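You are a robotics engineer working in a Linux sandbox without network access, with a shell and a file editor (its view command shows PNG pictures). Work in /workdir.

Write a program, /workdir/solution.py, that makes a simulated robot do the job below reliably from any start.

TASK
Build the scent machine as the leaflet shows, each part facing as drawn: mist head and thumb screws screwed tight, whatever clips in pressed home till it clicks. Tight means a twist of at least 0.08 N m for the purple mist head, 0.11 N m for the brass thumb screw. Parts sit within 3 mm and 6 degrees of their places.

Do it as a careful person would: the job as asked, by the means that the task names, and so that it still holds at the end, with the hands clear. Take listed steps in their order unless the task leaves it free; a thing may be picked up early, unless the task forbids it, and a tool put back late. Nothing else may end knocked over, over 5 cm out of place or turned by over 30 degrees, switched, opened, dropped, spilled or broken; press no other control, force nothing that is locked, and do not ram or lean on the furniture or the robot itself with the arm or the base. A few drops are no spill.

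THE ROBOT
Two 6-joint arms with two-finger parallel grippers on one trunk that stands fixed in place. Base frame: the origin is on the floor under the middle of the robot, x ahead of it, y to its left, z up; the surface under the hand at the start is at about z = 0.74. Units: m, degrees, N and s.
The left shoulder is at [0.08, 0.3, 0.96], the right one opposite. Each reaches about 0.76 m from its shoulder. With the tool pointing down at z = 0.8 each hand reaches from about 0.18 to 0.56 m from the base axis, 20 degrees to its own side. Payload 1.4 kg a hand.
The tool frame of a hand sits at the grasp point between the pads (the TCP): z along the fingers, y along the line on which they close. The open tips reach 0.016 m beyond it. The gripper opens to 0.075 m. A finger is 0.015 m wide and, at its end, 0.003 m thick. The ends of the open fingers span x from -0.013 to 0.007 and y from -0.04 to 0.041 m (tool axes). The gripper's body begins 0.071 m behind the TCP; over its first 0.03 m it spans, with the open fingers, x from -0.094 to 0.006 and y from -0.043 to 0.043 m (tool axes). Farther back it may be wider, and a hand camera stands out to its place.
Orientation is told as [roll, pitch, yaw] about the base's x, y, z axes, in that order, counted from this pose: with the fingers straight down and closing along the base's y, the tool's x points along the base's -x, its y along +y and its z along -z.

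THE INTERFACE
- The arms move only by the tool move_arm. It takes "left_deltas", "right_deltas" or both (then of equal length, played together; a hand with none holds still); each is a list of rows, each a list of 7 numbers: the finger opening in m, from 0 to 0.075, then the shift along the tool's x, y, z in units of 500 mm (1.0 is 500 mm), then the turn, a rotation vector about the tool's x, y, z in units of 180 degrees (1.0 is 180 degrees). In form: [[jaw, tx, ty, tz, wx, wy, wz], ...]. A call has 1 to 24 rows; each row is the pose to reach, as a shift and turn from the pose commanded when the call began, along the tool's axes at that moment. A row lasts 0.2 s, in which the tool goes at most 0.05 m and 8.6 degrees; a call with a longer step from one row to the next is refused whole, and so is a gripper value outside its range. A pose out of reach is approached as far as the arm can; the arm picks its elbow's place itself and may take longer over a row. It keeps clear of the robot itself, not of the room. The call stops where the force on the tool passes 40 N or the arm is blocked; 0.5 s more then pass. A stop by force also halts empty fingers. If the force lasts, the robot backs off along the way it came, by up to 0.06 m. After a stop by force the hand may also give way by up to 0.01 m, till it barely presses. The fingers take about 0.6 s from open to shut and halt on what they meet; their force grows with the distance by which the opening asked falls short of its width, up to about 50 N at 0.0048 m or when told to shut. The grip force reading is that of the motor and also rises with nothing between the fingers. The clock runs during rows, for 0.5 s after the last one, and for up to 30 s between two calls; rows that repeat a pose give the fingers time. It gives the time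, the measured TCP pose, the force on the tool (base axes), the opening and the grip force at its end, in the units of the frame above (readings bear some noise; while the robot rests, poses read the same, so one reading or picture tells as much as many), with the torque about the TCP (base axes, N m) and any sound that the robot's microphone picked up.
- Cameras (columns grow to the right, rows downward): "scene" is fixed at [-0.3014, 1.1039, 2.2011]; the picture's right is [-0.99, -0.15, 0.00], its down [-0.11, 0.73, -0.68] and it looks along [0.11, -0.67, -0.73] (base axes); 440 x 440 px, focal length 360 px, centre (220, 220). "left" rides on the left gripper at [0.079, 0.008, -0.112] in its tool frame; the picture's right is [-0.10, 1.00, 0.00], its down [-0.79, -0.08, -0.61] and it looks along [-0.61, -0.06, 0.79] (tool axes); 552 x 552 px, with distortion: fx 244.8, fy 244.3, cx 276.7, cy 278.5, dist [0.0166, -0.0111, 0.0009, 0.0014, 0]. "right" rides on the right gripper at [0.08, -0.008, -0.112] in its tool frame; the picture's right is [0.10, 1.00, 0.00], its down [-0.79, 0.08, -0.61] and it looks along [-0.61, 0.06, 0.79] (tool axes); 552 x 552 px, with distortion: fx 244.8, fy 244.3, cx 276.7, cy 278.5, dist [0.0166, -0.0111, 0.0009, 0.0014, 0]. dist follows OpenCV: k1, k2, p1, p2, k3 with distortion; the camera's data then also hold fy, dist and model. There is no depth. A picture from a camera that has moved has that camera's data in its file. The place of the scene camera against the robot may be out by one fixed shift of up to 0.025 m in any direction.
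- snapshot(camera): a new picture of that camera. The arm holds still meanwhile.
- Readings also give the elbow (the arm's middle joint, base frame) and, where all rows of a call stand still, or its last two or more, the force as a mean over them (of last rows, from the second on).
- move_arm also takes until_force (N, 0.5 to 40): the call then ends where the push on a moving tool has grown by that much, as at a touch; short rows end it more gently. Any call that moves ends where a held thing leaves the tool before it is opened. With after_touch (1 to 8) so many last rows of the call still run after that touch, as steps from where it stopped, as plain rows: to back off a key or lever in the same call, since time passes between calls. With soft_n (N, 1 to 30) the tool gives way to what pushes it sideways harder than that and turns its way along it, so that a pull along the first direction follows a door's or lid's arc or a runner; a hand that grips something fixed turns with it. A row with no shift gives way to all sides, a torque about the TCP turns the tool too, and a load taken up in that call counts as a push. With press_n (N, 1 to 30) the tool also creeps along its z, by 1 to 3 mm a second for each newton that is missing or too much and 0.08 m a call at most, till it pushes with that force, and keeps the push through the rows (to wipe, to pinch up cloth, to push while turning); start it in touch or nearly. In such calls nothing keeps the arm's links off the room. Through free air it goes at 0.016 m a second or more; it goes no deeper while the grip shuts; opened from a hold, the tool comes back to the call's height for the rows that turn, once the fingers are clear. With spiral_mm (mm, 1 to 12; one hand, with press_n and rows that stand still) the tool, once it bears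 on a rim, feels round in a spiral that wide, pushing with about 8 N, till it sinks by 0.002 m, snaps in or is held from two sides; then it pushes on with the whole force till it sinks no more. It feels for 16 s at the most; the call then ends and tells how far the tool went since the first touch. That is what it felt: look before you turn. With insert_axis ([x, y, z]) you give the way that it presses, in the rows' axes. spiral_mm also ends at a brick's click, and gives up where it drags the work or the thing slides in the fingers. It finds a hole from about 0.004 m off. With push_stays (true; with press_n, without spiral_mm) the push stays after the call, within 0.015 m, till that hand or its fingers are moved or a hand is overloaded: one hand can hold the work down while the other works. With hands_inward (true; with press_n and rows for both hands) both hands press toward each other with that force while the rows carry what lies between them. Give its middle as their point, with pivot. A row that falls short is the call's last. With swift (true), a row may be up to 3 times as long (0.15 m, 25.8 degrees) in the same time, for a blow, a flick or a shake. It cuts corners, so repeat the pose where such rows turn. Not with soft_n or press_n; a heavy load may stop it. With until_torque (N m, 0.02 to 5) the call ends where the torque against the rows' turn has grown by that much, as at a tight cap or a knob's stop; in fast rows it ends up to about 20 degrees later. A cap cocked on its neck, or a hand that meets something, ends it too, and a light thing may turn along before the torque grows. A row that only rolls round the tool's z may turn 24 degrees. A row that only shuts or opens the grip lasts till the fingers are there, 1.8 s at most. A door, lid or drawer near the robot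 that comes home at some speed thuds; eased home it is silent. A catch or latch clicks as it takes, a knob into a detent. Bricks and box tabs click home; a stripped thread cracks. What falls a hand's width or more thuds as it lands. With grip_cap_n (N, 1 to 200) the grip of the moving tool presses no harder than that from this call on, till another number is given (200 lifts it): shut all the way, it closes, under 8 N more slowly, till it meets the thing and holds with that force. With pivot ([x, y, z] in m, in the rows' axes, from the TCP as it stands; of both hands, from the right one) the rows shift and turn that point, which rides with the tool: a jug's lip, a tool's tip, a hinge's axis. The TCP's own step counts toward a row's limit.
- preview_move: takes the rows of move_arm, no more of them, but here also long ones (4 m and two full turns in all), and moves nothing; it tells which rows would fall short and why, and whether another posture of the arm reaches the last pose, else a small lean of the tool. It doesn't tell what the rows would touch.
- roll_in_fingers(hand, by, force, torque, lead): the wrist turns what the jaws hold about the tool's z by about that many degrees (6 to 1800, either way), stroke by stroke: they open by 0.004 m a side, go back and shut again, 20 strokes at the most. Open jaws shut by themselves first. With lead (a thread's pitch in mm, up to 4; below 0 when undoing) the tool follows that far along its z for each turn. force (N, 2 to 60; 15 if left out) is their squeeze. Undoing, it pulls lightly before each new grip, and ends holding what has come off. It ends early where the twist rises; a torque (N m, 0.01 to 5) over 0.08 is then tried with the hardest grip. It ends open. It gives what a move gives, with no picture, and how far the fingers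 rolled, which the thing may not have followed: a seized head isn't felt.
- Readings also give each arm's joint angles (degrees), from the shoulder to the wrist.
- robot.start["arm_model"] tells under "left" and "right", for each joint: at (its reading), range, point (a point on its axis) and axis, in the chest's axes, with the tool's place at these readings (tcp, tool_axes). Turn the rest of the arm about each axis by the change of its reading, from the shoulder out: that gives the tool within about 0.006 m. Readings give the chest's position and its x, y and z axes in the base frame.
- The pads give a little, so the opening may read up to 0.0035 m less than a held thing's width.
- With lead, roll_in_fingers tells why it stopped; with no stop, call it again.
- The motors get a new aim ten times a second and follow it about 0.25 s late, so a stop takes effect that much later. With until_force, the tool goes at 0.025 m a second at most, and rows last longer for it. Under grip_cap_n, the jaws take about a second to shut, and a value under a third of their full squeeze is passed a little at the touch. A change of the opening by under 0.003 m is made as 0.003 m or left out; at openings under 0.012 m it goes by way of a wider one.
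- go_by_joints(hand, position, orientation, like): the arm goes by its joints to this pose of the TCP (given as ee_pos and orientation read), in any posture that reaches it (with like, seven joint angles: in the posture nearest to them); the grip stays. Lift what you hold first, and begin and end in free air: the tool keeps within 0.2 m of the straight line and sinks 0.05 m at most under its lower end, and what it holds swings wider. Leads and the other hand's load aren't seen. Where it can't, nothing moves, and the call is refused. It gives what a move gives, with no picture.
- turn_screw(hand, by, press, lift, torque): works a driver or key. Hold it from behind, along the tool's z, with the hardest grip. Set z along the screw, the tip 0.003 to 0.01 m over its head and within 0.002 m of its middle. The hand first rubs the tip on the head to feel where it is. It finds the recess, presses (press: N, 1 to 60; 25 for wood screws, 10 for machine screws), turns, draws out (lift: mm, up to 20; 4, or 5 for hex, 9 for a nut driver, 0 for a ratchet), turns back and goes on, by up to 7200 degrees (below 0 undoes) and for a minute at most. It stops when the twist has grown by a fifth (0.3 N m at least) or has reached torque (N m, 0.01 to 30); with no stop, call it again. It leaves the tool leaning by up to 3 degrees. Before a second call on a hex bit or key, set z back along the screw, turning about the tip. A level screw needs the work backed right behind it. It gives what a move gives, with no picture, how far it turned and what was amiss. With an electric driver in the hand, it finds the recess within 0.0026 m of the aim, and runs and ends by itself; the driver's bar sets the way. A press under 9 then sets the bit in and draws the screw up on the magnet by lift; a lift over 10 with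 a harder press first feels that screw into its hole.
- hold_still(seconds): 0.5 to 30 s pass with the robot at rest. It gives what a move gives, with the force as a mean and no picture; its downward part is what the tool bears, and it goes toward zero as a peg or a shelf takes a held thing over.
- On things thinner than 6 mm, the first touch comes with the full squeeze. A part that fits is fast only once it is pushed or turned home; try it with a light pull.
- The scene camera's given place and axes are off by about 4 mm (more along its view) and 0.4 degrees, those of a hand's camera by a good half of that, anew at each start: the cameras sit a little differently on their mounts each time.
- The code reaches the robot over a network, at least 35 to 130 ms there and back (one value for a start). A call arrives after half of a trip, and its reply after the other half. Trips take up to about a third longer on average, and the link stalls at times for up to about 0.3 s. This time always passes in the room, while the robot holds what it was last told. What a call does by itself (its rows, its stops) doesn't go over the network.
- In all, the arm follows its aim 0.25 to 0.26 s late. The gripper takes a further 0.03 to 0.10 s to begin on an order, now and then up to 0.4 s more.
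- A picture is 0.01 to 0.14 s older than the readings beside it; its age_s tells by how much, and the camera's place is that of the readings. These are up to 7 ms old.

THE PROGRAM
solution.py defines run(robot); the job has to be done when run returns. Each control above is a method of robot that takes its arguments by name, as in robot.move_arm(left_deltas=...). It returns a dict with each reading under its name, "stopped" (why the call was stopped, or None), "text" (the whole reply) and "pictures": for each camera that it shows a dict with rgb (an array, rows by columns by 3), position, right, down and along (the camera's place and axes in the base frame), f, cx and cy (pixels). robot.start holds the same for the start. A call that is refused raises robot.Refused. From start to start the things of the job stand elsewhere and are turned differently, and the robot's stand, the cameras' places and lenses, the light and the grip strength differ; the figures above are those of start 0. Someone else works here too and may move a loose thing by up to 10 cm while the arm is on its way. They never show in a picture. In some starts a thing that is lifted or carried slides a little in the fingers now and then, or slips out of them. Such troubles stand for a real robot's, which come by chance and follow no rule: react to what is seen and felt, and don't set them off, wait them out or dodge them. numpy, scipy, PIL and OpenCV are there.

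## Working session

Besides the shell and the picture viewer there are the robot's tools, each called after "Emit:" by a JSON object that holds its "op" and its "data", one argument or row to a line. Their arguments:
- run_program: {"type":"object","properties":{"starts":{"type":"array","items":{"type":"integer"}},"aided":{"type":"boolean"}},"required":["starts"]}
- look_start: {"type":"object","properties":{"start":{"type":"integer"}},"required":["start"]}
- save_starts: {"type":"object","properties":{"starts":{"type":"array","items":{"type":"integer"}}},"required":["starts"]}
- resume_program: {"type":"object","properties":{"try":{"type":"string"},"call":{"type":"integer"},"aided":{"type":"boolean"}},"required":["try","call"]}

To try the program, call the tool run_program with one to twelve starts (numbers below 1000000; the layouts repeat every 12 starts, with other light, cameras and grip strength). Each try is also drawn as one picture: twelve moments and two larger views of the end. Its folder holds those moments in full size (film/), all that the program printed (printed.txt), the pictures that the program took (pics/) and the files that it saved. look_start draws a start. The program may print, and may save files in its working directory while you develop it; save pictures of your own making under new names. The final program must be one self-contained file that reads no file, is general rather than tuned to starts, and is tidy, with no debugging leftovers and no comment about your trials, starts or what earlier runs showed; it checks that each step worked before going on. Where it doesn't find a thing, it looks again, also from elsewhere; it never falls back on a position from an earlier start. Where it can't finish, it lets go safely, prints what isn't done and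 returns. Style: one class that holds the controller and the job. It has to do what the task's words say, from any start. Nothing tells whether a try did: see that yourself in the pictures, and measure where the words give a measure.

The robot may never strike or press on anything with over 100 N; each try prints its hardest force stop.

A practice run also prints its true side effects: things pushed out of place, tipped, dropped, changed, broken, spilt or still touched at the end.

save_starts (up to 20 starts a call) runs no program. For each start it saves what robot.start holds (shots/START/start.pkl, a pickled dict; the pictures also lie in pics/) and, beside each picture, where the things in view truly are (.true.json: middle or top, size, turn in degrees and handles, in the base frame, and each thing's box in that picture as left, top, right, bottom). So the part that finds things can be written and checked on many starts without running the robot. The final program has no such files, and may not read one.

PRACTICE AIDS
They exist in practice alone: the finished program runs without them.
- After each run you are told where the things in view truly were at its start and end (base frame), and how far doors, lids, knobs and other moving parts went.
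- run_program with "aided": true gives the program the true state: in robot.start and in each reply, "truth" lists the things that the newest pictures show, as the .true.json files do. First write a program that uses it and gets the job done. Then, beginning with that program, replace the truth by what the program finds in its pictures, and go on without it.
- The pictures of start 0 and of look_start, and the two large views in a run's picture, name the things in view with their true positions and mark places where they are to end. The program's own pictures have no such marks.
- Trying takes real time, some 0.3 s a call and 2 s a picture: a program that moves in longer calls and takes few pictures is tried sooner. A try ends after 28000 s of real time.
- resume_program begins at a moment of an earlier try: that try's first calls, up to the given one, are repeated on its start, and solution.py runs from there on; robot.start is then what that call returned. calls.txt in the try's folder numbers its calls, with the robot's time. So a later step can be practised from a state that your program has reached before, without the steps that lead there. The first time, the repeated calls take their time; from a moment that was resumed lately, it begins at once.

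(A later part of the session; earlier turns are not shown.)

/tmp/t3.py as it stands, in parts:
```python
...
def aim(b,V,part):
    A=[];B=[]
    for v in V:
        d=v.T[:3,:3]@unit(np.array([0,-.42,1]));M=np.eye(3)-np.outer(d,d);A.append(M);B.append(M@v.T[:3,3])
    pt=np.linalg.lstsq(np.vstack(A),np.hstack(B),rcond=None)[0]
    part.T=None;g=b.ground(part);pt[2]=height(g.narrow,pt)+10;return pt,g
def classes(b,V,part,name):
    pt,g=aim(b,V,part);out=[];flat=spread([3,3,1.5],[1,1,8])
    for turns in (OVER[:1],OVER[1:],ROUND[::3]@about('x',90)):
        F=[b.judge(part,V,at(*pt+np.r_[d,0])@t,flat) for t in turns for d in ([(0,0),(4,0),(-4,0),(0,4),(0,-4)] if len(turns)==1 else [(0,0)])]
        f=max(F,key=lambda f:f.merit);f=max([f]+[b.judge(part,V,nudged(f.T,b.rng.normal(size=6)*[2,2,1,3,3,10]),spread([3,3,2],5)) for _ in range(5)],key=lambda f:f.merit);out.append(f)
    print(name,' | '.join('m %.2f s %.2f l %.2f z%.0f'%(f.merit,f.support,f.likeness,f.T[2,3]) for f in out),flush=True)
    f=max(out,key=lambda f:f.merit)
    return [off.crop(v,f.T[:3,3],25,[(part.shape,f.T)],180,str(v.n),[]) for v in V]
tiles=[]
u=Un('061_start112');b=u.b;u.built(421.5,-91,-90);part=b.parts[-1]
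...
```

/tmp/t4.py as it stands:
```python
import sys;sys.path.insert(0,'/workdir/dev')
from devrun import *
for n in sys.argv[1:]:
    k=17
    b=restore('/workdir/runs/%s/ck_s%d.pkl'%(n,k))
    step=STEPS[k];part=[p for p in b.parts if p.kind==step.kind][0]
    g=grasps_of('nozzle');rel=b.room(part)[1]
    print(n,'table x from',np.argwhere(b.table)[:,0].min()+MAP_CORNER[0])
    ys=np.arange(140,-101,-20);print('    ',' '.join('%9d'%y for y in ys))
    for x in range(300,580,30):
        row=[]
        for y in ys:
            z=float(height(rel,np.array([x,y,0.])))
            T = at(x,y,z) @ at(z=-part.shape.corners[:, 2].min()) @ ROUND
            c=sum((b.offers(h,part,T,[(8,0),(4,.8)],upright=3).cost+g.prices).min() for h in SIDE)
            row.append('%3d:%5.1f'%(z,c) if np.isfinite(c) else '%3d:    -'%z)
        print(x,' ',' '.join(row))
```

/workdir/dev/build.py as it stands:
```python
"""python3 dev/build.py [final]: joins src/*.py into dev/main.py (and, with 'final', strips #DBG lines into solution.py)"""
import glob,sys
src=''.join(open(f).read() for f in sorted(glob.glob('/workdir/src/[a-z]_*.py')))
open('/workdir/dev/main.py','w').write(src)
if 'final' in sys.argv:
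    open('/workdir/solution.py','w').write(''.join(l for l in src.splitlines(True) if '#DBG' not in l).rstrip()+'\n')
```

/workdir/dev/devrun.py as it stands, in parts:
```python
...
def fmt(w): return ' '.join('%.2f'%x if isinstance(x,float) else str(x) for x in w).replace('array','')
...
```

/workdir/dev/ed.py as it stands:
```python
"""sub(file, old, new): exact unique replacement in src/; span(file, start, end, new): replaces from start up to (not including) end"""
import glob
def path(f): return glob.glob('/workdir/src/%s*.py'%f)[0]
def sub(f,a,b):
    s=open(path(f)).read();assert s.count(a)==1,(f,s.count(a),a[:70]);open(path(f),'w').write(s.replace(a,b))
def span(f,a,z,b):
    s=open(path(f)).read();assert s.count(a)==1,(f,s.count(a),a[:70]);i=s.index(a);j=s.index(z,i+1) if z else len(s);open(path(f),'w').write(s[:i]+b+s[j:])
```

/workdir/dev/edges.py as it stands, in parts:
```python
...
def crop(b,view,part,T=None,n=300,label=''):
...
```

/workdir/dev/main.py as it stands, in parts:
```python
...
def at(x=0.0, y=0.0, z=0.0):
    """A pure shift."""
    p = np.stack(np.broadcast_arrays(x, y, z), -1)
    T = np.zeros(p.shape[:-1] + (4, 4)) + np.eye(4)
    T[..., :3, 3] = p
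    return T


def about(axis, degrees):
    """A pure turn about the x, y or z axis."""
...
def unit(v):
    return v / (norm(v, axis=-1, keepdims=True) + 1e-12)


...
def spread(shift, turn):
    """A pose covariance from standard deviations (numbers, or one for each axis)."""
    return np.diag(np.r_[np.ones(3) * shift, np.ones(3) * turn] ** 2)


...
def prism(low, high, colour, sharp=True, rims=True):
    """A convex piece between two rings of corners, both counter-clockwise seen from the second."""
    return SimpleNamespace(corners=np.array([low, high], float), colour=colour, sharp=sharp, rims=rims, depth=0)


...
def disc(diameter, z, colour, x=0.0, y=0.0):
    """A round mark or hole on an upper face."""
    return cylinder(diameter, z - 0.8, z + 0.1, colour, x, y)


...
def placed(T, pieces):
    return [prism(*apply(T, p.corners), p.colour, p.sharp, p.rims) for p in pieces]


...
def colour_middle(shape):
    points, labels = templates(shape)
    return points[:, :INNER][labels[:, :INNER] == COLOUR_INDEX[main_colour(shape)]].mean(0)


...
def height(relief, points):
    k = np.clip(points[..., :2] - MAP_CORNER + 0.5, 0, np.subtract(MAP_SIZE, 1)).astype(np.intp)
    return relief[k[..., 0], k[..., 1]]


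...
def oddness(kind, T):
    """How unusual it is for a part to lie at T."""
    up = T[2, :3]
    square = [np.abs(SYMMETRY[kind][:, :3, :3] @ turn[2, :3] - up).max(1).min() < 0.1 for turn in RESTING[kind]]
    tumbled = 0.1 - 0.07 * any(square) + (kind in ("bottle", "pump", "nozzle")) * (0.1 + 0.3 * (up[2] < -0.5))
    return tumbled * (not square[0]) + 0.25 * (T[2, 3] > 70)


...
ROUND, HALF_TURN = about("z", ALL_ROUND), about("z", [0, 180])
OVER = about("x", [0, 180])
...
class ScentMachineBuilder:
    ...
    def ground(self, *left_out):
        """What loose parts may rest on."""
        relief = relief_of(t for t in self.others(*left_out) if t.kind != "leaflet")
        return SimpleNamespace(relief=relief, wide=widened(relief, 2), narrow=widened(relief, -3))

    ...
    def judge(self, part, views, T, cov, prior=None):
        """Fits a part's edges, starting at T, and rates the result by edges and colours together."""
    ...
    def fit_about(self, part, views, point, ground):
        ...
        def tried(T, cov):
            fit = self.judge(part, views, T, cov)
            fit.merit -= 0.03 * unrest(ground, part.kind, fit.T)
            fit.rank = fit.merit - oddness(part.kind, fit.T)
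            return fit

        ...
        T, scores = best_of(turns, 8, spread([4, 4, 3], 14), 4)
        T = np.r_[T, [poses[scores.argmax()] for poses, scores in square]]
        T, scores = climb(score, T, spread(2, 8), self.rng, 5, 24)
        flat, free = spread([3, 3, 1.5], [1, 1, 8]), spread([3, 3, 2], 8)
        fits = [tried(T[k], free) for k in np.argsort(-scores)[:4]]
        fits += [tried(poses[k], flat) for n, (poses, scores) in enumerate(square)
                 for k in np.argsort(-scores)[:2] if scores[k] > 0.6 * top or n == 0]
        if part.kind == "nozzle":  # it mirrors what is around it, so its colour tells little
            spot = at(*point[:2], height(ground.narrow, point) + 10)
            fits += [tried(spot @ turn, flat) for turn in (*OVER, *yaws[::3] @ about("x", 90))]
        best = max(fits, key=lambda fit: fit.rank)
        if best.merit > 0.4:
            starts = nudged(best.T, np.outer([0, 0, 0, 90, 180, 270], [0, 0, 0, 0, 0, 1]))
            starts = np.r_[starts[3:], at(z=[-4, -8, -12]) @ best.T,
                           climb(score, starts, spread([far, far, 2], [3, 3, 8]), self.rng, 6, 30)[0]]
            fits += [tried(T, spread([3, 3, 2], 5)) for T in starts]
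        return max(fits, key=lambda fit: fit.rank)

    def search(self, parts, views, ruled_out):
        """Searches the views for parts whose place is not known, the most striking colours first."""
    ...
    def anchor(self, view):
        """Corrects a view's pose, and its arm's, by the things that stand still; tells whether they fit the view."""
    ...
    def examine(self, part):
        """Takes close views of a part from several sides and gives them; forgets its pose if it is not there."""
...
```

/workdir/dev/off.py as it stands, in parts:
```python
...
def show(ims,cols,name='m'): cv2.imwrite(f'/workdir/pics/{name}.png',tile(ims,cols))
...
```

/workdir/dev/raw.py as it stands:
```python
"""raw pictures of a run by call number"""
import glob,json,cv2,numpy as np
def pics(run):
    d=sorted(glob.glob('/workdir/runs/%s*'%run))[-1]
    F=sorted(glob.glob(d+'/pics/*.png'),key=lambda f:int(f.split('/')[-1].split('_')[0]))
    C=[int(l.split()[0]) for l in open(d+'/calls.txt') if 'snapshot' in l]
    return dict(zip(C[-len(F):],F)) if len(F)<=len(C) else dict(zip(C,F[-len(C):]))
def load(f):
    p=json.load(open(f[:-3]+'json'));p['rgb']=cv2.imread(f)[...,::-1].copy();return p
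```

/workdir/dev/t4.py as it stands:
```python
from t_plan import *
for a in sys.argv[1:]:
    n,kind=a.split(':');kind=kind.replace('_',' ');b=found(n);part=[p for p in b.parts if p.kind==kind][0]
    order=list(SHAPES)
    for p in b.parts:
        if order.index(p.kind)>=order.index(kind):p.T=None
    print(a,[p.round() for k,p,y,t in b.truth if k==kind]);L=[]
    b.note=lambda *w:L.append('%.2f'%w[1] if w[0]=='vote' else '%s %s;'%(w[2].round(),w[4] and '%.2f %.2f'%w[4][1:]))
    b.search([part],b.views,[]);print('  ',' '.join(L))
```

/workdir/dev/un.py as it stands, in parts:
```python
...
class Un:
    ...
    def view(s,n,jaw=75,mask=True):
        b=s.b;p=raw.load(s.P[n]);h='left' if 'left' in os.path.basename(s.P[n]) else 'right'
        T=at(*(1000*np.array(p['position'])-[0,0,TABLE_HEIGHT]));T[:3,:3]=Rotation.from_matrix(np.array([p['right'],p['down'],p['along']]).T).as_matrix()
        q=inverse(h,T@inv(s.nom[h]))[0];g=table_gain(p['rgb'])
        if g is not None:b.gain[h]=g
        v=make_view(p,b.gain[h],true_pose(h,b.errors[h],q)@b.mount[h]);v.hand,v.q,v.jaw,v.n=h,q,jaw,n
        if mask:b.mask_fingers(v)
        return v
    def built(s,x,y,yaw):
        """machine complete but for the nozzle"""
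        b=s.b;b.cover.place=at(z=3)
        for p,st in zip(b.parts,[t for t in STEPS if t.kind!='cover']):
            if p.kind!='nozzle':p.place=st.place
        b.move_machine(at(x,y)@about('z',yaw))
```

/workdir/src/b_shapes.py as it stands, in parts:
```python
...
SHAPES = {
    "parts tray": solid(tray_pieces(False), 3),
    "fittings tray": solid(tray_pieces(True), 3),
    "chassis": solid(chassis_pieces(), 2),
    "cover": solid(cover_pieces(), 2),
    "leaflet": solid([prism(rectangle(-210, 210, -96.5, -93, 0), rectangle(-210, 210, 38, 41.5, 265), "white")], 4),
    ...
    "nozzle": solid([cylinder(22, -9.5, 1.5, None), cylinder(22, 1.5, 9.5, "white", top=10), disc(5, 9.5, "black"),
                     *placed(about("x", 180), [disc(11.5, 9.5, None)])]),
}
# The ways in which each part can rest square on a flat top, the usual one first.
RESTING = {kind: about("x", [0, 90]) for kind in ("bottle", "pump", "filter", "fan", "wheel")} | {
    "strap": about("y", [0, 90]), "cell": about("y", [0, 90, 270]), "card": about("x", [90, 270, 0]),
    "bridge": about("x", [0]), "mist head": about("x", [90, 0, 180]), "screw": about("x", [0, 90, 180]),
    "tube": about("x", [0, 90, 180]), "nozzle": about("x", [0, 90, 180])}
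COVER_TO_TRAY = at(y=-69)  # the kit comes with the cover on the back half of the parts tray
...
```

View /workdir/pics/m.png

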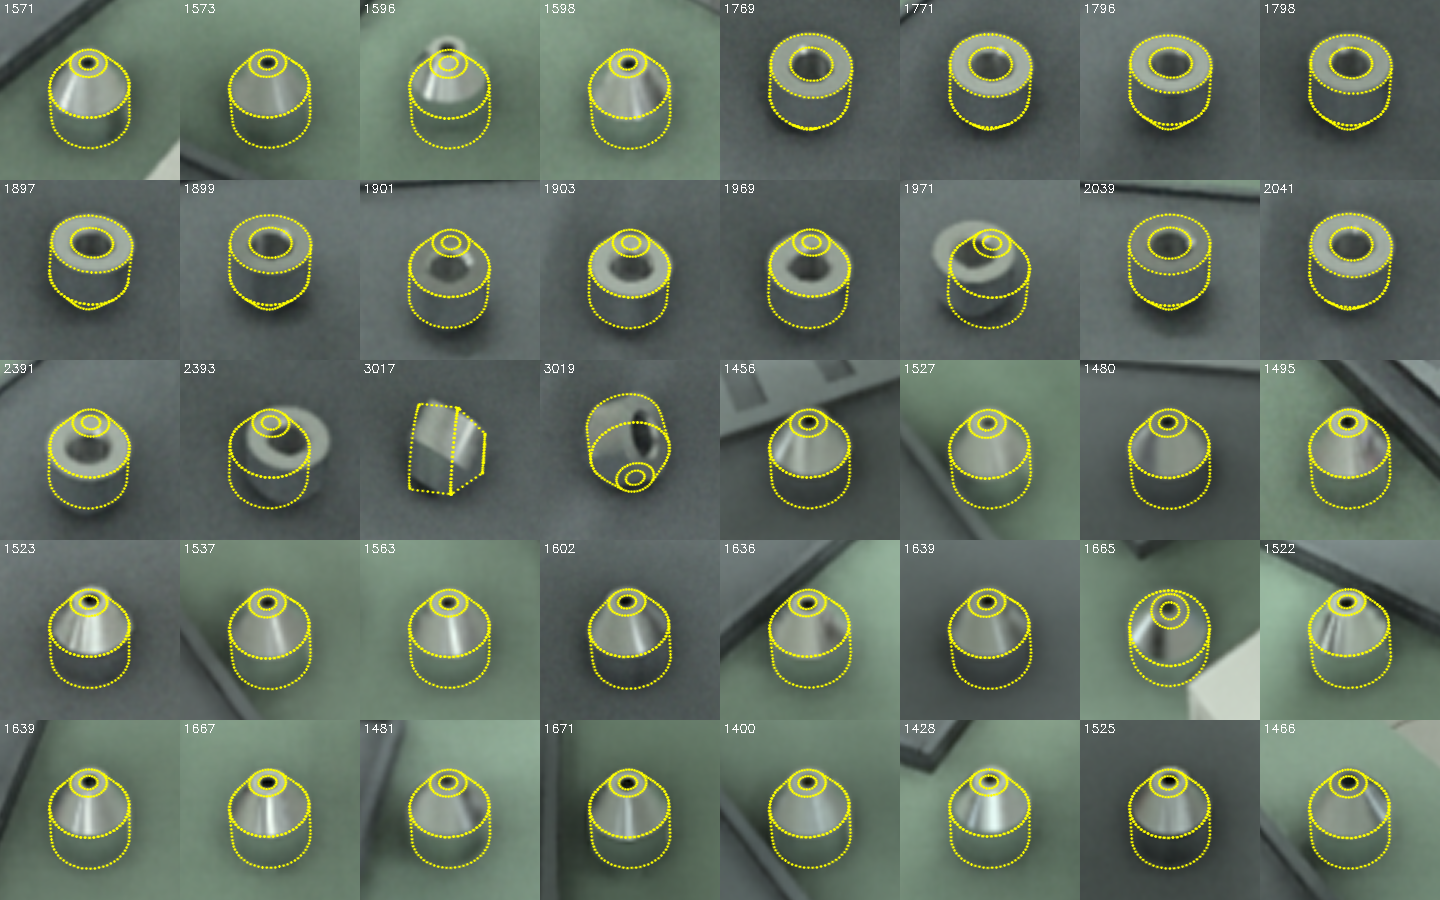

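```bash
cd /workdir/dev; cat > /tmp/e63.py <<'E'
from ed import *
sub('b','''                     *placed(about("x", 180), [disc(11.5, 9.5, None)])]),
''','''                     prism(*disc(21, -8.8, None).corners, "white", rims=False), disc(11.5, -8.85, "black")]),
''')
sub('e','''    tumbled = 0.1 - 0.07 * any(square) + (kind in ("bottle", "pump", "nozzle")) * (0.1 + 0.3 * (up[2] < -0.5))
''','''    tumbled = 0.1 - 0.07 * any(square) + (kind in ("bottle", "pump")) * (0.1 + 0.3 * (up[2] < -0.5))
    tumbled += 0.05 * (kind == "nozzle")
''')
E
PYTHONPATH=. python3 /tmp/e63.py; cd ..; python3 dev/build.py; python3 - <<'E'
s=open('/tmp/t3.py').read()
i=s.index('def classes');j=s.index('tiles=[]')
s=s[:i]+'''def classes(b,V,part,name):
    pt,g=aim(b,V,part);part.T=at(*pt);part.tries=[];Q=list(V);b.look_at=lambda *a:[Q.pop(0)];N=[];b.note=lambda *w:N.append(w)
    t=time.time();b.examine(part)
    print(name,None if part.T is None else (round(part.merit,2),part.T[2,3].round(),part.T[:3,2]),[round(w[2],2) if w[0]=='examine' else w[1] and w[1][0] for w in N],'%.1f s'%(time.time()-t),flush=True)
    T=part.T if part.T is not None else at(*pt)
    return [off.crop(v,T[:3,3],25,[(part.shape,T)],180,str(v.n),[]) for v in V]
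print(colour_middle(SHAPES['nozzle']))
'''+s[j:]
open('/tmp/t4.py','w').write(s)
E
time python3 /tmp/t4.py
```

```text
[-0.01 -0.03  1.18]
(1571, 1573) (0.99, 12.0, array([0., 0., 1.])) [0.99, 0.98, 0.99] 1.5 s
(1596, 1598) (0.95, 13.0, array([0.02, 0.01, 1.  ])) [0.84, 0.95, 0.85] 1.4 s
(1769, 1771) (1.11, 16.0, array([ 0.01, -0.  , -1.  ])) [0.7, 1.11] 0.8 s
(1796, 1798) (1.05, 17.0, array([ 0.01, -0.  , -1.  ])) [0.61, 1.05, 1.05] 1.4 s
(1897, 1899) (0.97, 15.0, array([ 0.02,  0.  , -1.  ])) [0.57, 0.97, 0.97] 1.5 s
(1901, 1903) (1.04, 16.0, array([ 0.01,  0.02, -1.  ])) [0.54, 1.04, 1.04] 1.5 s
(1969, 1971) (1.09, 16.0, array([ 0.02, -0.  , -1.  ])) [0.61, 1.09, 1.09] 1.5 s
(2039, 2041) (1.06, 16.0, array([ 0.01,  0.01, -1.  ])) [0.59, 1.06, 1.06] 1.5 s
(2391, 2393) (1.12, 16.0, array([ 0.01, -0.01, -1.  ])) [0.39, 1.12] 0.8 s
(3017, 3019) None [0.53, 0.54, 0.47] 1.4 s
060_start104 1458 0.94 (0.96, 17.0, array([0.03, 0.02, 1.  ])) [0.96, 0.94, 0.96] 1.3 s
060_start106 1529 0.82 (0.85, 11.0, array([0., 0., 1.])) [0.82, 0.85, 0.85] 1.4 s
060_start107 1482 0.81 (0.82, 17.0, array([0.  , 0.03, 1.  ])) [0.8, 0.82, 0.82] 1.3 s
060_start108 1497 0.99 (1.01, 10.0, array([0.01, 0.  , 1.  ])) [0.99, 1.0, 1.01] 1.2 s
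060_start108 1525 1.00 (1.02, 16.0, array([ 0.03, -0.  ,  1.  ])) [1.0, 1.02, 1.01] 1.4 s
060_start109 1539 0.93 (0.94, 10.0, array([ 0.01, -0.02,  1.  ])) [0.93, 0.94, 0.94] 1.3 s
060_start109 1565 0.88 (0.92, 10.0, array([ 0.  , -0.03,  1.  ])) [0.9, 0.91, 0.92] 1.4 s
060_start110 1604 0.86 (0.89, 15.0, array([ 0.02, -0.01,  1.  ])) [0.86, 0.89, 0.88] 1.3 s
060_start115 1638 0.99 (1.02, 10.0, array([0.02, 0.  , 1.  ])) [0.99, 1.02, 1.02] 1.2 s
060_start117 1641 0.85 (0.87, 15.0, array([ 0.03, -0.01,  1.  ])) [0.85, 0.87, 0.87] 1.2 s
060_start117 1667 0.89 (0.89, 12.0, array([ 0.01, -0.  ,  1.  ])) [0.89, 0.89, 0.89] 1.4 s
060_start123 1524 0.97 (1.0, 11.0, array([0.02, 0.02, 1.  ])) [0.98, 0.99, 1.0] 1.3 s
057_start100 1641 0.95 (0.96, 11.0, array([ 0.02, -0.01,  1.  ])) [0.93, 0.96, 0.95] 1.3 s
057_start100 1669 1.03 (1.06, 11.0, array([ 0.02, -0.01,  1.  ])) [1.03, 1.06, 1.06] 1.4 s
057_start101 1483 0.85 (0.86, 9.0, array([-0.  , -0.04,  1.  ])) [0.84, 0.86, 0.84] 1.4 s
057_start102 1673 0.98 (0.99, 9.0, array([ 0.01, -0.  ,  1.  ])) [0.97, 0.99, 0.99] 1.3 s
/057_start97 1402 0.92 (0.93, 9.0, array([0.  , 0.01, 1.  ])) [0.93, 0.93, 0.93] 1.4 s
/057_start97 1430 0.98 (0.92, 13.0, array([ 0.03, -0.01,  1.  ])) [0.93, 0.92, 0.92] 1.4 s
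/057_start98 1527 0.86 (0.89, 17.0, array([ 0.01, -0.01,  1.  ])) [0.87, 0.89, 0.88] 1.3 s
/057_start99 1468 0.91 (0.9, 13.0, array([ 0.01, -0.01,  1.  ])) [0.9, 0.86, 0.86] 1.3 s
real	0m50.734s
user	0m49.148s
sys	0m1.539s
```

View /workdir/pics/m.png

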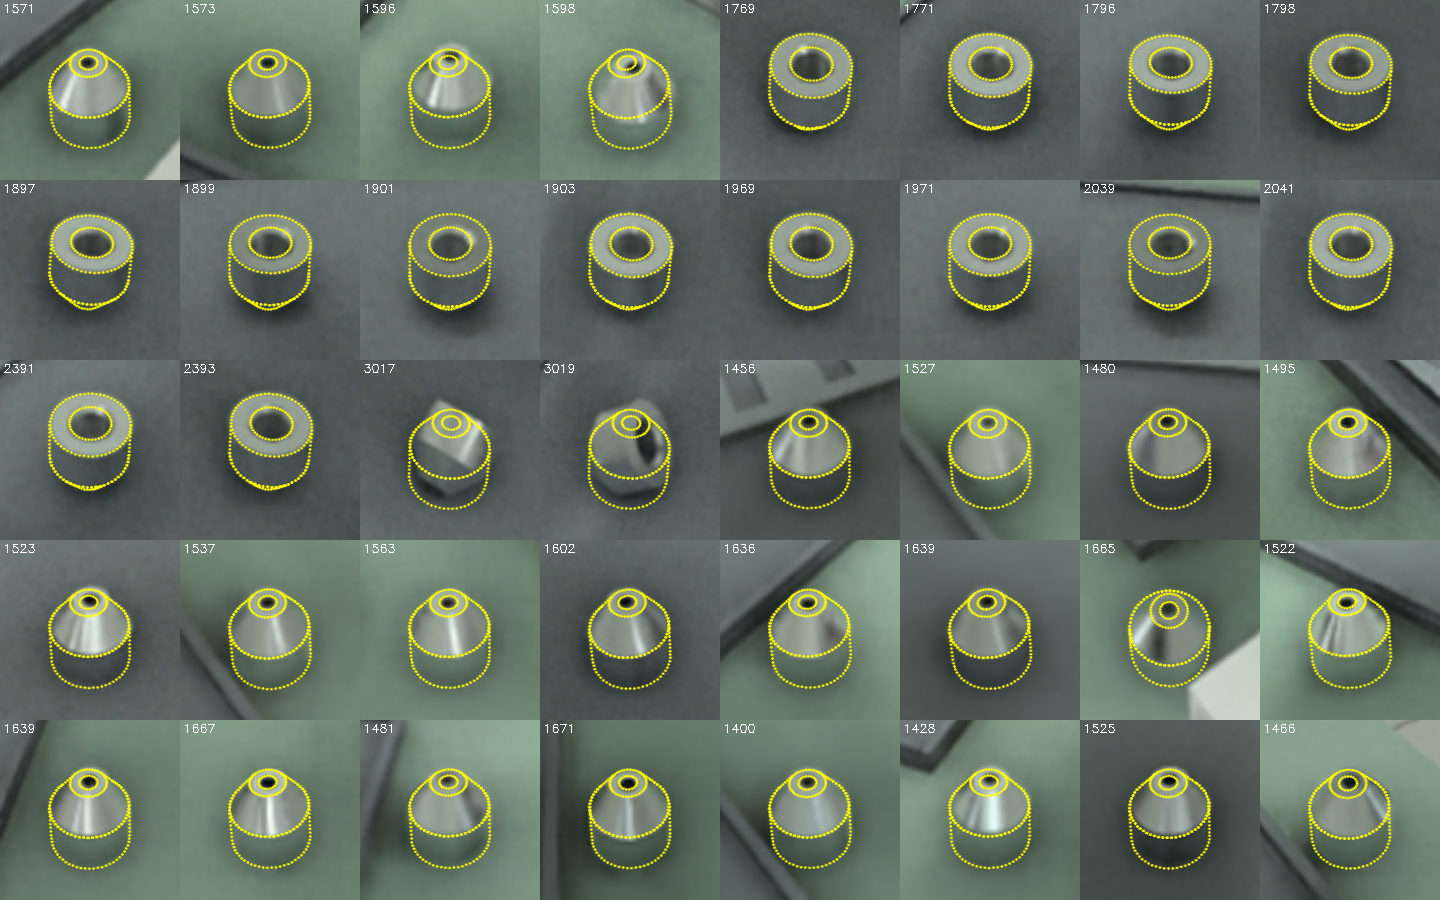

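```bash
cd /workdir; cat > /tmp/t5.py <<'E'
import sys;sys.path.insert(0,'/workdir/dev')
from un import *
import off
u=Un('061_start112');b=u.b;u.built(421.5,-91,-90);part=b.parts[-1];part.T=None
# pairs of consecutive views aimed near the lying nozzle
P=[];prev=None
for n in [n for n in u.S if n>2670 and 'right' in u.P[n]]:
    p=json.load(open(u.P[n][:-3]+'json'));c=np.array(p['position'])*1e3-[0,0,740];d=unit(np.array(p['along'])-.42*np.array(p['down']));run=(c[2]-18)/-d[2];x=c+d*run
    ok=norm(x[:2]-[512,-302])<35 and run<190
    if ok and prev and n-prev<4:P.append((prev,n))
    prev=n if ok else None
print(P);tiles=[];g=b.ground(part);flat=spread([3,3,1.5],[1,1,8])
for ns in P[:6]:
    V=[u.view(n) for n in ns]
    for v in V:b.anchor(v)
    A=[];B=[]
    for v in V:
        d=v.T[:3,:3]@unit(np.array([0,-.42,1]));M=np.eye(3)-np.outer(d,d);A.append(M);B.append(M@v.T[:3,3])
    pt=np.linalg.lstsq(np.vstack(A),np.hstack(B),rcond=None)[0];pt[2]=17;t=time.time()
    F=[b.judge(part,V,at(*pt+[dx,dy,0])@R@about('x',90),flat) for R in ROUND[::2] for dx in (-5,0,5) for dy in (-5,0,5)]
    F.sort(key=lambda f:-f.merit);print(ns,pt,'%.1f s'%(time.time()-t))
    for f in F[:3]:print('   m %.2f s %.2f l %.2f'%(f.merit,f.support,f.likeness),f.T[:3,3],f.T[:3,2])
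    f=F[0];tiles+=[off.crop(v,f.T[:3,3],25,it,250,str(v.n),[]) for v in V for it in ([],[(part.shape,f.T)])]
off.show(tiles,4)
E
time python3 /tmp/t5.py
```

```text
[]Traceback (most recent call last):
  File "/tmp/t5.py", line 24, in <module>
    off.show(tiles,4)
    ~~~~~~~~^^^^^^^^^
  File "/workdir/dev/off.py", line 23, in show
    def show(ims,cols,name='m'): cv2.imwrite(f'/workdir/pics/{name}.png',tile(ims,cols))
                                                                         ~~~~^^^^^^^^^^
  File "/workdir/dev/off.py", line 12, in tile
    return np.vstack([np.hstack(ims[i:i+cols]) for i in range(0,len(ims),cols)])
           ~~~~~~~~~^^^^^^^^^^^^^^^^^^^^^^^^^^^^^^^^^^^^^^^^^^^^^^^^^^^^^^^^^^^^
    return _nx.concatenate(arrs, 0, dtype=dtype, casting=casting)
           ~~~~~~~~~~~~~~~^^^^^^^^^^^^^^^^^^^^^^^^^^^^^^^^^^^^^^^
ValueError: need at least one array to concatenate

real	0m0.644s
user	0m0.421s
sys	0m0.053s
```

View /workdir/pics/m.png

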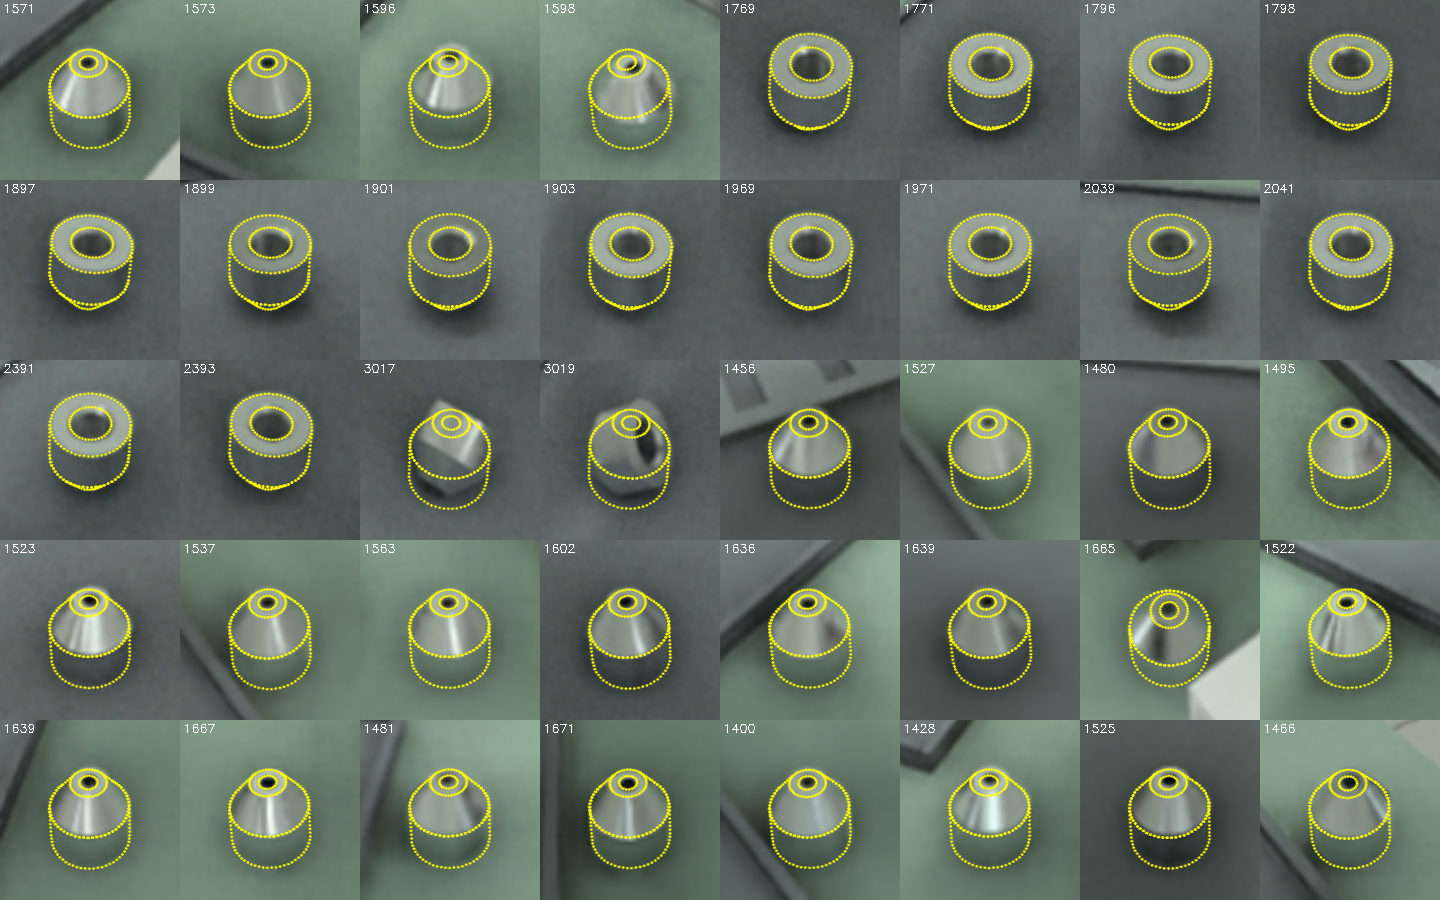

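```bash
cd /workdir; python3 - <<'E'
s=open('/tmp/t5.py').read()
i=s.index("    p=json.load");j=s.index("    ok=norm")
s=s[:i]+"    v=u.view(n,mask=False);c=v.T[:3,3];d=v.T[:3,:3]@unit(np.array([0,-.42,1]));run=(c[2]-18)/-d[2];x=c+d*run\n"+s[j:]
s=s.replace("n>2670 and 'right' in u.P[n]","n>2670 and u.P[n].endswith('right.png')").replace('<35 and run<190','<30 and run<200')
open('/tmp/t5.py','w').write(s)
E
time python3 /tmp/t5.py
```

```text
[(2717, 2719), (2919, 2921), (3017, 3019)]
(2717, 2719) [ 510.62 -299.56   17.  ] 2.5 s
   m 0.51 s 0.44 l 0.12 [ 510.8  -293.88   14.81] [ 0.29  0.96 -0.  ]
   m 0.47 s 0.38 l 0.16 [ 508.77 -299.16   17.73] [-0.43  0.9   0.02]
   m 0.46 s 0.38 l 0.14 [ 512.67 -293.67   15.19] [ 0.83  0.56 -0.02]
(2919, 2921) [-109.58 -160.37   17.  ] 0.2 s
   m 0.00 s 0.00 l 0.00 [-114.58 -165.37   17.  ] [ 0. -1.  0.]
   m 0.00 s 0.00 l 0.00 [-114.58 -160.37   17.  ] [ 0. -1.  0.]
   m 0.00 s 0.00 l 0.00 [-114.58 -155.37   17.  ] [ 0. -1.  0.]
(3017, 3019) [ 508.12 -296.58   17.  ] 2.1 s
   m 0.53 s 0.47 l 0.11 [ 512.23 -295.23   16.54] [ 0.88  0.48 -0.01]
   m 0.51 s 0.40 l 0.19 [ 507.15 -297.7    16.35] [-0.87 -0.49  0.02]
   m 0.50 s 0.37 l 0.21 [ 511.73 -294.86   18.36] [-0.86 -0.51  0.  ]
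real	0m12.256s
user	0m11.:00s
sys	0m0.196s
```

View /workdir/pics/m.png

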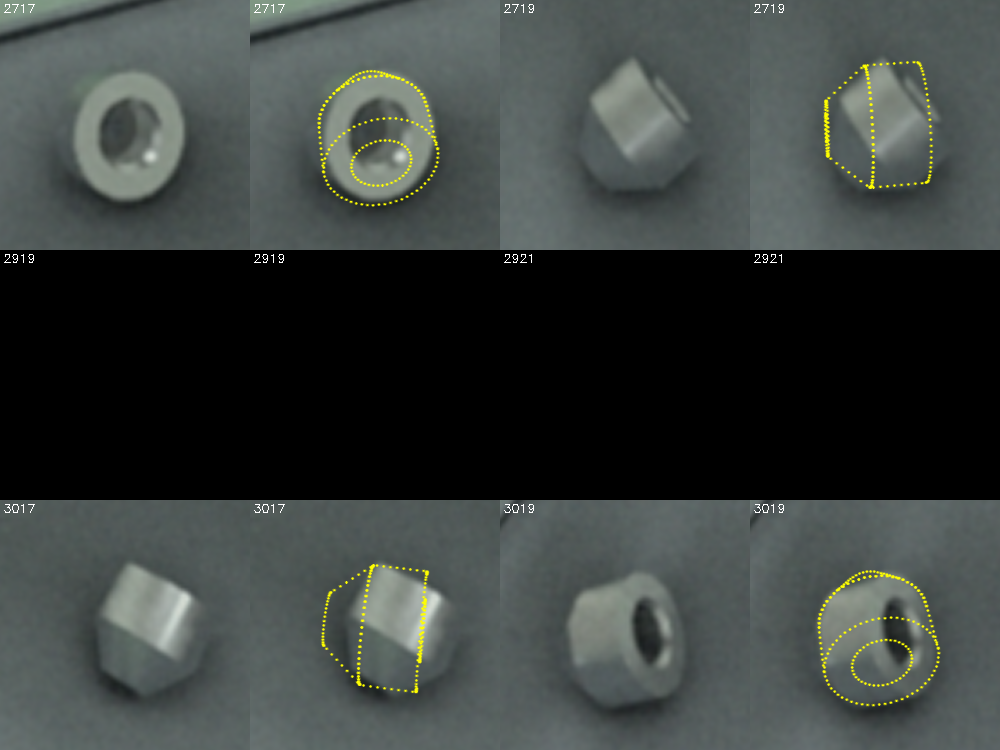

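```bash
cd /workdir/dev; cat > /tmp/e64.py <<'E'
from ed import *
sub('b','"nozzle": about("x", [0, 90, 180])}','"nozzle": about("x", [0, 90, 127, 180])}')
sub('b','# The ways in which each part can rest square on a flat top, the usual one first.','# The ways in which each part can rest on a flat top, the usual one first.')
sub('n','''            spot = at(*point[:2], height(ground.narrow, point) + 10)
            fits += [tried(spot @ turn, flat) for turn in (*OVER, *yaws[::3] @ about("x", 90))]
''','''            spot = at(*point[:2], height(ground.narrow, point) + 10)
            turns = *OVER, *(yaws[::3, None] @ RESTING["nozzle"][1:3]).reshape(-1, 4, 4)
            fits += [tried(spot @ turn, flat) for turn in turns]
''')
E
PYTHONPATH=. python3 /tmp/e64.py; cd ..; python3 dev/build.py; sed -i 's/(2391,2393),(3017,3019))/(2391,2393),(3017,3019),(2717,2719))/' /tmp/t4.py; python3 /tmp/t4.py | cut -c1-130
cat > /tmp/t6.py <<'E'
import sys;sys.path.insert(0,'/workdir/dev')
from un import *
import off
u=Un('061_start112');b=u.b;u.built(421.5,-91,-90);part=b.parts[-1];b.note=lambda *w:print('   ',fmt(w)) if w[0] not in('anchor',) else None
for lo,hi in ((2720,2842),(2921,3012),(3020,3085),(1799,1895)):
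    V=[u.view(n) for n in u.S if lo<=n<=hi]
    for v in V:b.anchor(v)
    part.T=None;t=time.time();b.search([part],V,[]);print(lo,len(V),None if part.T is None else (round(part.merit,2),part.T[:3,3],part.T[:3,2]),'%.0f s'%(time.time()-t))
E
python3 /tmp/t6.py | cut -c1-150
```

```text
[-0.01 -0.03  1.18]
(1571, 1573) (0.99, 12.0, array([0., 0., 1.])) [0.99, 0.99, 0.99] 1.8 s
(1596, 1598) (0.85, 11.0, array([ 0.01, -0.03,  1.  ])) [0.83, 0.85, 0.84] 1.8 s
(1769, 1771) (1.11, 16.0, array([ 0.01, -0.  , -1.  ])) [0.72, 1.11] 1.0 s
(1796, 1798) (1.06, 17.0, array([ 0.01, -0.  , -1.  ])) [0.61, 1.05, 1.06] 1.8 s
(1897, 1899) (0.98, 15.0, array([ 0.02,  0.  , -1.  ])) [0.58, 0.97, 0.98] 1.8 s
(1901, 1903) (1.04, 16.0, array([ 0.01,  0.01, -1.  ])) [0.59, 1.04, 1.04] 1.8 s
(1969, 1971) (1.09, 16.0, array([ 0.01, -0.  , -1.  ])) [0.62, 1.09, 1.09] 2.0 s
(2039, 2041) (1.07, 15.0, array([ 0.01,  0.01, -1.  ])) [0.62, 1.07, 1.06] 2.0 s
(2391, 2393) (1.11, 16.0, array([ 0.01, -0.01, -1.  ])) [0.47, 1.11] 1.0 s
(3017, 3019) (0.84, 17.0, array([-0.01,  0.8 , -0.6 ])) [0.54, 0.83, 0.84] 2.0 s
(2717, 2719) None [0.57, 0.56, 0.56] 2.0 s
060_start104 1458 0.94 (0.95, 17.0, array([0.02, 0.02, 1.  ])) [0.96, 0.95, 0.95] 1.8 s
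060_start106 1529 0.82 (0.85, 12.0, array([0.  , 0.01, 1.  ])) [0.82, 0.85, 0.85] 2.0 s
060_start107 1482 0.81 (0.82, 17.0, array([-0.01,  0.03,  1.  ])) [0.8, 0.82, 0.82] 2.1 s
060_start108 1497 0.99 (1.02, 10.0, array([0.01, 0.  , 1.  ])) [0.99, 1.0, 1.02] 2.0 s
060_start108 1525 1.00 (1.02, 16.0, array([ 0.03, -0.  ,  1.  ])) [1.0, 1.02, 1.02] 2.2 s
060_start109 1539 0.93 (0.94, 10.0, array([ 0.01, -0.01,  1.  ])) [0.93, 0.94, 0.94] 2.2 s
060_start109 1565 0.88 (0.93, 10.0, array([ 0.  , -0.03,  1.  ])) [0.9, 0.91, 0.93] 2.1 s
060_start110 1604 0.86 (0.88, 15.0, array([ 0.02, -0.01,  1.  ])) [0.86, 0.88, 0.87] 1.9 s
060_start115 1638 0.99 (1.02, 10.0, array([0.01, 0.  , 1.  ])) [0.99, 1.02, 1.01] 1.8 s
060_start117 1641 0.85 (0.87, 15.0, array([ 0.03, -0.01,  1.  ])) [0.85, 0.87, 0.87] 1.9 s
060_start117 1667 0.89 (0.89, 12.0, array([ 0.01, -0.  ,  1.  ])) [0.89, 0.89, 0.88] 2.0 s
060_start123 1524 0.97 (1.0, 11.0, array([0.02, 0.02, 1.  ])) [0.98, 0.99, 1.0] 1.9 s
057_start100 1641 0.95 (0.97, 11.0, array([ 0.02, -0.01,  1.  ])) [0.93, 0.97, 0.96] 1.8 s
057_start100 1669 1.03 (1.06, 10.0, array([ 0.02, -0.01,  1.  ])) [1.03, 1.06, 1.06] 2.0 s
057_start101 1483 0.85 (0.86, 9.0, array([ 0.  , -0.03,  1.  ])) [0.84, 0.86, 0.85] 2.0 s
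057_start102 1673 0.98 (0.99, 9.0, array([ 0.01, -0.  ,  1.  ])) [0.97, 0.99, 0.99] 2.0 s
/057_start97 1402 0.92 (0.93, 9.0, array([0.01, 0.01, 1.  ])) [0.93, 0.93, 0.93] 2.0 s
/057_start97 1430 0.98 (0.93, 13.0, array([ 0.03, -0.01,  1.  ])) [0.93, 0.93, 0.92] 2.0 s
/057_start98 1527 0.86 (0.88, 17.0, array([ 0., -0.,  1.])) [0.87, 0.88, 0.88] 1.8 s
/057_start99 1468 0.91 (0.9, 13.0, array([ 0.01, -0.01,  1.  ])) [0.9, 0.86, 0.86] 2.0 s
    vote 0.78423065
    spot nozzle [ 440. -444.   14.] 5 (([ 429.68, -449.82,   25.2 ]), 0.25, 0.17)
    vote 0.7160115
    spot nozzle [ 448. -176.   87.] 5 (([415.33, -82.59, 110.13]), 0.33, 0.36)
    vote 0.6454611
    spot nozzle [520. 308.  16.] 5 (([510.95, 312.3 ,  19.7 ]), 0.14, 0.16)
    vote 0.6438229
    spot nozzle [432. 304.  16.] 5 (([422.57, 303.95,  19.59]), 0.22, 0.2)
    vote 0.6345315
    spot nozzle [ 440. -468.   14.] 5 (([ 430.61, -467.01,   26.01]), 0.25, 0.14)
    vote 0.6137249
    spot nozzle [460. 304.  16.] 5 (([448.3 , 316.27,  20.03]), 0.2, 0.13)
    vote 0.5778739
    spot nozzle [ 672. -260.   13.] 5 (([ 653.84, -278.33,   14.55]), 0.19, 0.11)
    vote 0.5749842
    spot nozzle [488. 300.  16.] 5 (([500.49, 308.67,  18.75]), 0.21, 0.15)
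    vote 0.5494891
    spot nozzle [432. 348.  16.] 5 (([433.87, 350.71,  21.57]), 0.23, 0.17)
    vote 0.53560007
    spot nozzle [524. 340.  16.] 5 (([510.01, 330.  ,  19.99]), 0.15, 0.19)
    vote 0.53498644
    spot nozzle [ 368. -208.   43.] 1 (([ 388.72, -201.37,   93.81]), 0.14, 0.46)
    vote 0.52407545
    spot nozzle [492. 344.  16.] 5 (([477.84, 340.7 ,  19.31]), 0.17, 0.14)
2720 58 (0.54, array([415.33, -82.59, 110.13]), array([ 0.01, -0.09,  1.  ])) 19 s
    vote 0.77673936
    spot nozzle [ 440. -488.   14.] 5 (([ 433.76, -496.73,   25.75]), 0.18, 0.08)
    vote 0.6578076
    spot nozzle [ 364. -144.  123.] 4 (([ 361.55, -136.25,  104.11]), 0.26, 0.39)
    vote 0.6544284
    spot nozzle [ 440. -440.   14.] 5 (([ 438.84, -436.69,   25.99]), 0.23, 0.19)
    vote 0.61406064
    spot nozzle [ 340. -100.   31.] 3 (([335.88, -98.28,  12.5 ]), 0.4, 0.29)
    vote 0.5975703
    spot nozzle [348. 532.  43.] 5 (([347.78, 535.3 ,   9.57]), 0.33, 0.17)
    vote 0.5882137
    spot nozzle [ 448. -180.   87.] 4 (([ 439.76, -209.67,   87.54]), 0.18, 0.24)
    vote 0.58249515
    spot nozzle [524. 348.  16.] 5 (([500.49, 338.08,  19.78]), 0.24, 0.15)
    vote 0.5790788
    spot nozzle [ 504. -300.   24.] 5 (([ 507.69, -294.7 ,   15.92]), 0.73, 0.21)
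    vote 0.57374674
    spot nozzle [444. 324.  29.] 5 (([436.18, 328.85,  21.7 ]), 0.25, 0.21)
    vote 0.56580085
    spot nozzle [ 380. -184.   98.] 4 (([ 376.98, -125.01,  103.93]), 0.27, 0.45)
    vote 0.54184926
    spot nozzle [688. 360.   7.] 5 (([657.04, 345.69,  15.47]), 0.17, 0.07)
    vote 0.5386527
    spot nozzle [496. 324.  27.] 5 (([493.25, 327.87,  21.29]), 0.23, 0.17)
2921 42 (0.86, array([ 507.69, -294.7 ,   15.92]), array([-0.02,  0.81, -0.59])) 19 s
    vote 0.9021004
    spot nozzle [ 440. -440.   14.] 5 (([ 437.78, -444.44,   26.2 ]), 0.25, 0.18)
    vote 0.7983897
    spot nozzle [ 440. -468.   14.] 5 (([ 435.99, -473.95,   25.73]), 0.3, 0.24)
    vote 0.73850054
    spot nozzle [ 420. -412.   37.] 5 (([ 434.34, -402.04,   26.89]), 0.42, 0.15)
    vote 0.7236211
    spot nozzle [ 672. -256.   13.] 5 (([ 666.  , -258.41,   17.37]), 0.29, 0.09)
    vote 0.65880096
    spot nozzle [ 440. -488.   14.] 5 (([ 438.06, -486.79,   23.29]), 0.35, 0.24)
    vote 0.6140734
    spot nozzle [468. 332.  27.] 5 (([462.44, 340.32,  22.63]), 0.33, 0.18)
    vote 0.6120373
    spot nozzle [676. 348.  13.] 5 (([657.67, 331.4 ,  16.52]), 0.18, 0.08)
    vote 0.6019587
    spot nozzle [ 672. -288.   13.] 5 (([ 672.76, -288.74,   13.83]), 0.33, 0.05)
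    vote 0.58552384
    spot nozzle [352. 532.  31.] 5 (([345.56, 583.25,   8.44]), 0.18, 0.23)
    vote 0.5786509
    spot nozzle [ 404. -196.  123.] 5 (([ 381.85, -210.36,   88.03]), 0.25, 0.42)
    vote 0.5739655
    spot nozzle [ 480. -128.   87.] 5 (([ 448.54, -109.16,   91.98]), 0.29, 0.38)
    vote 0.57316804
    spot nozzle [ 680. -328.    7.] 5 (([ 682.91, -327.67,    9.42]), 0.31, 0.0)
3020 28 (0.51, array([ 434.34, -402.04,   26.89]), array([-0.81,  0.01, -0.59])) 19 s
    vote 0.8506444
    spot nozzle [ 500. -312.   24.] 5 (([ 499.56, -308.97,   15.76]), 0.69, 0.37)
    vote 0.73099416
    spot nozzle [ 440. -488.   14.] 5 (([ 437.14, -490.13,   24.98]), 0.22, 0.13)
    vote 0.5926763
    spot nozzle [492. 340.  16.] 5 (([487.6 , 328.92,  21.23]), 0.26, 0.17)
    vote 0.5883297
    spot nozzle [440. 328.  27.] 5 (([434.22, 329.68,  22.31]), 0.33, 0.18)
    vote 0.5788493
    spot nozzle [464. 340.  16.] 5 (([464.42, 337.41,  20.72]), 0.27, 0.18)
    vote 0.55323833
    spot nozzle [ 444. -184.   87.] 3 (([ 445.79, -183.07,   86.43]), 0.18, 0.07)
    vote 0.54909134
    spot nozzle [680. 348.  13.] 5 (([680.39, 349.35,  15.07]), 0.21, 0.01)
    vote 0.54493
    spot nozzle [672. 100.   7.] 5 (([641.75, 114.37,  15.51]), 0.16, 0.08)
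    vote 0.5397936
    spot nozzle [464. 304.  16.] 5 (([468.21, 297.37,  21.35]), 0.27, 0.26)
    vote 0.5366991
    spot nozzle [524. 304.  16.] 5 (([510.12, 321.5 ,  21.62]), 0.17, 0.15)
    vote 0.52788997
    spot nozzle [340.  12.   7.] 5 (([349.08,  19.36,  13.82]), 0.35, 0.34)
    vote 0.5227438
    spot nozzle [ 672. -260.   13.] 5 (([ 672.13, -259.99,   15.22]), 0.2, 0.03)
1799 45 (0.92, array([ 499.56, -308.97,   15.76]), array([ 0.01, -0.  , -1.  ])) 18 s
```

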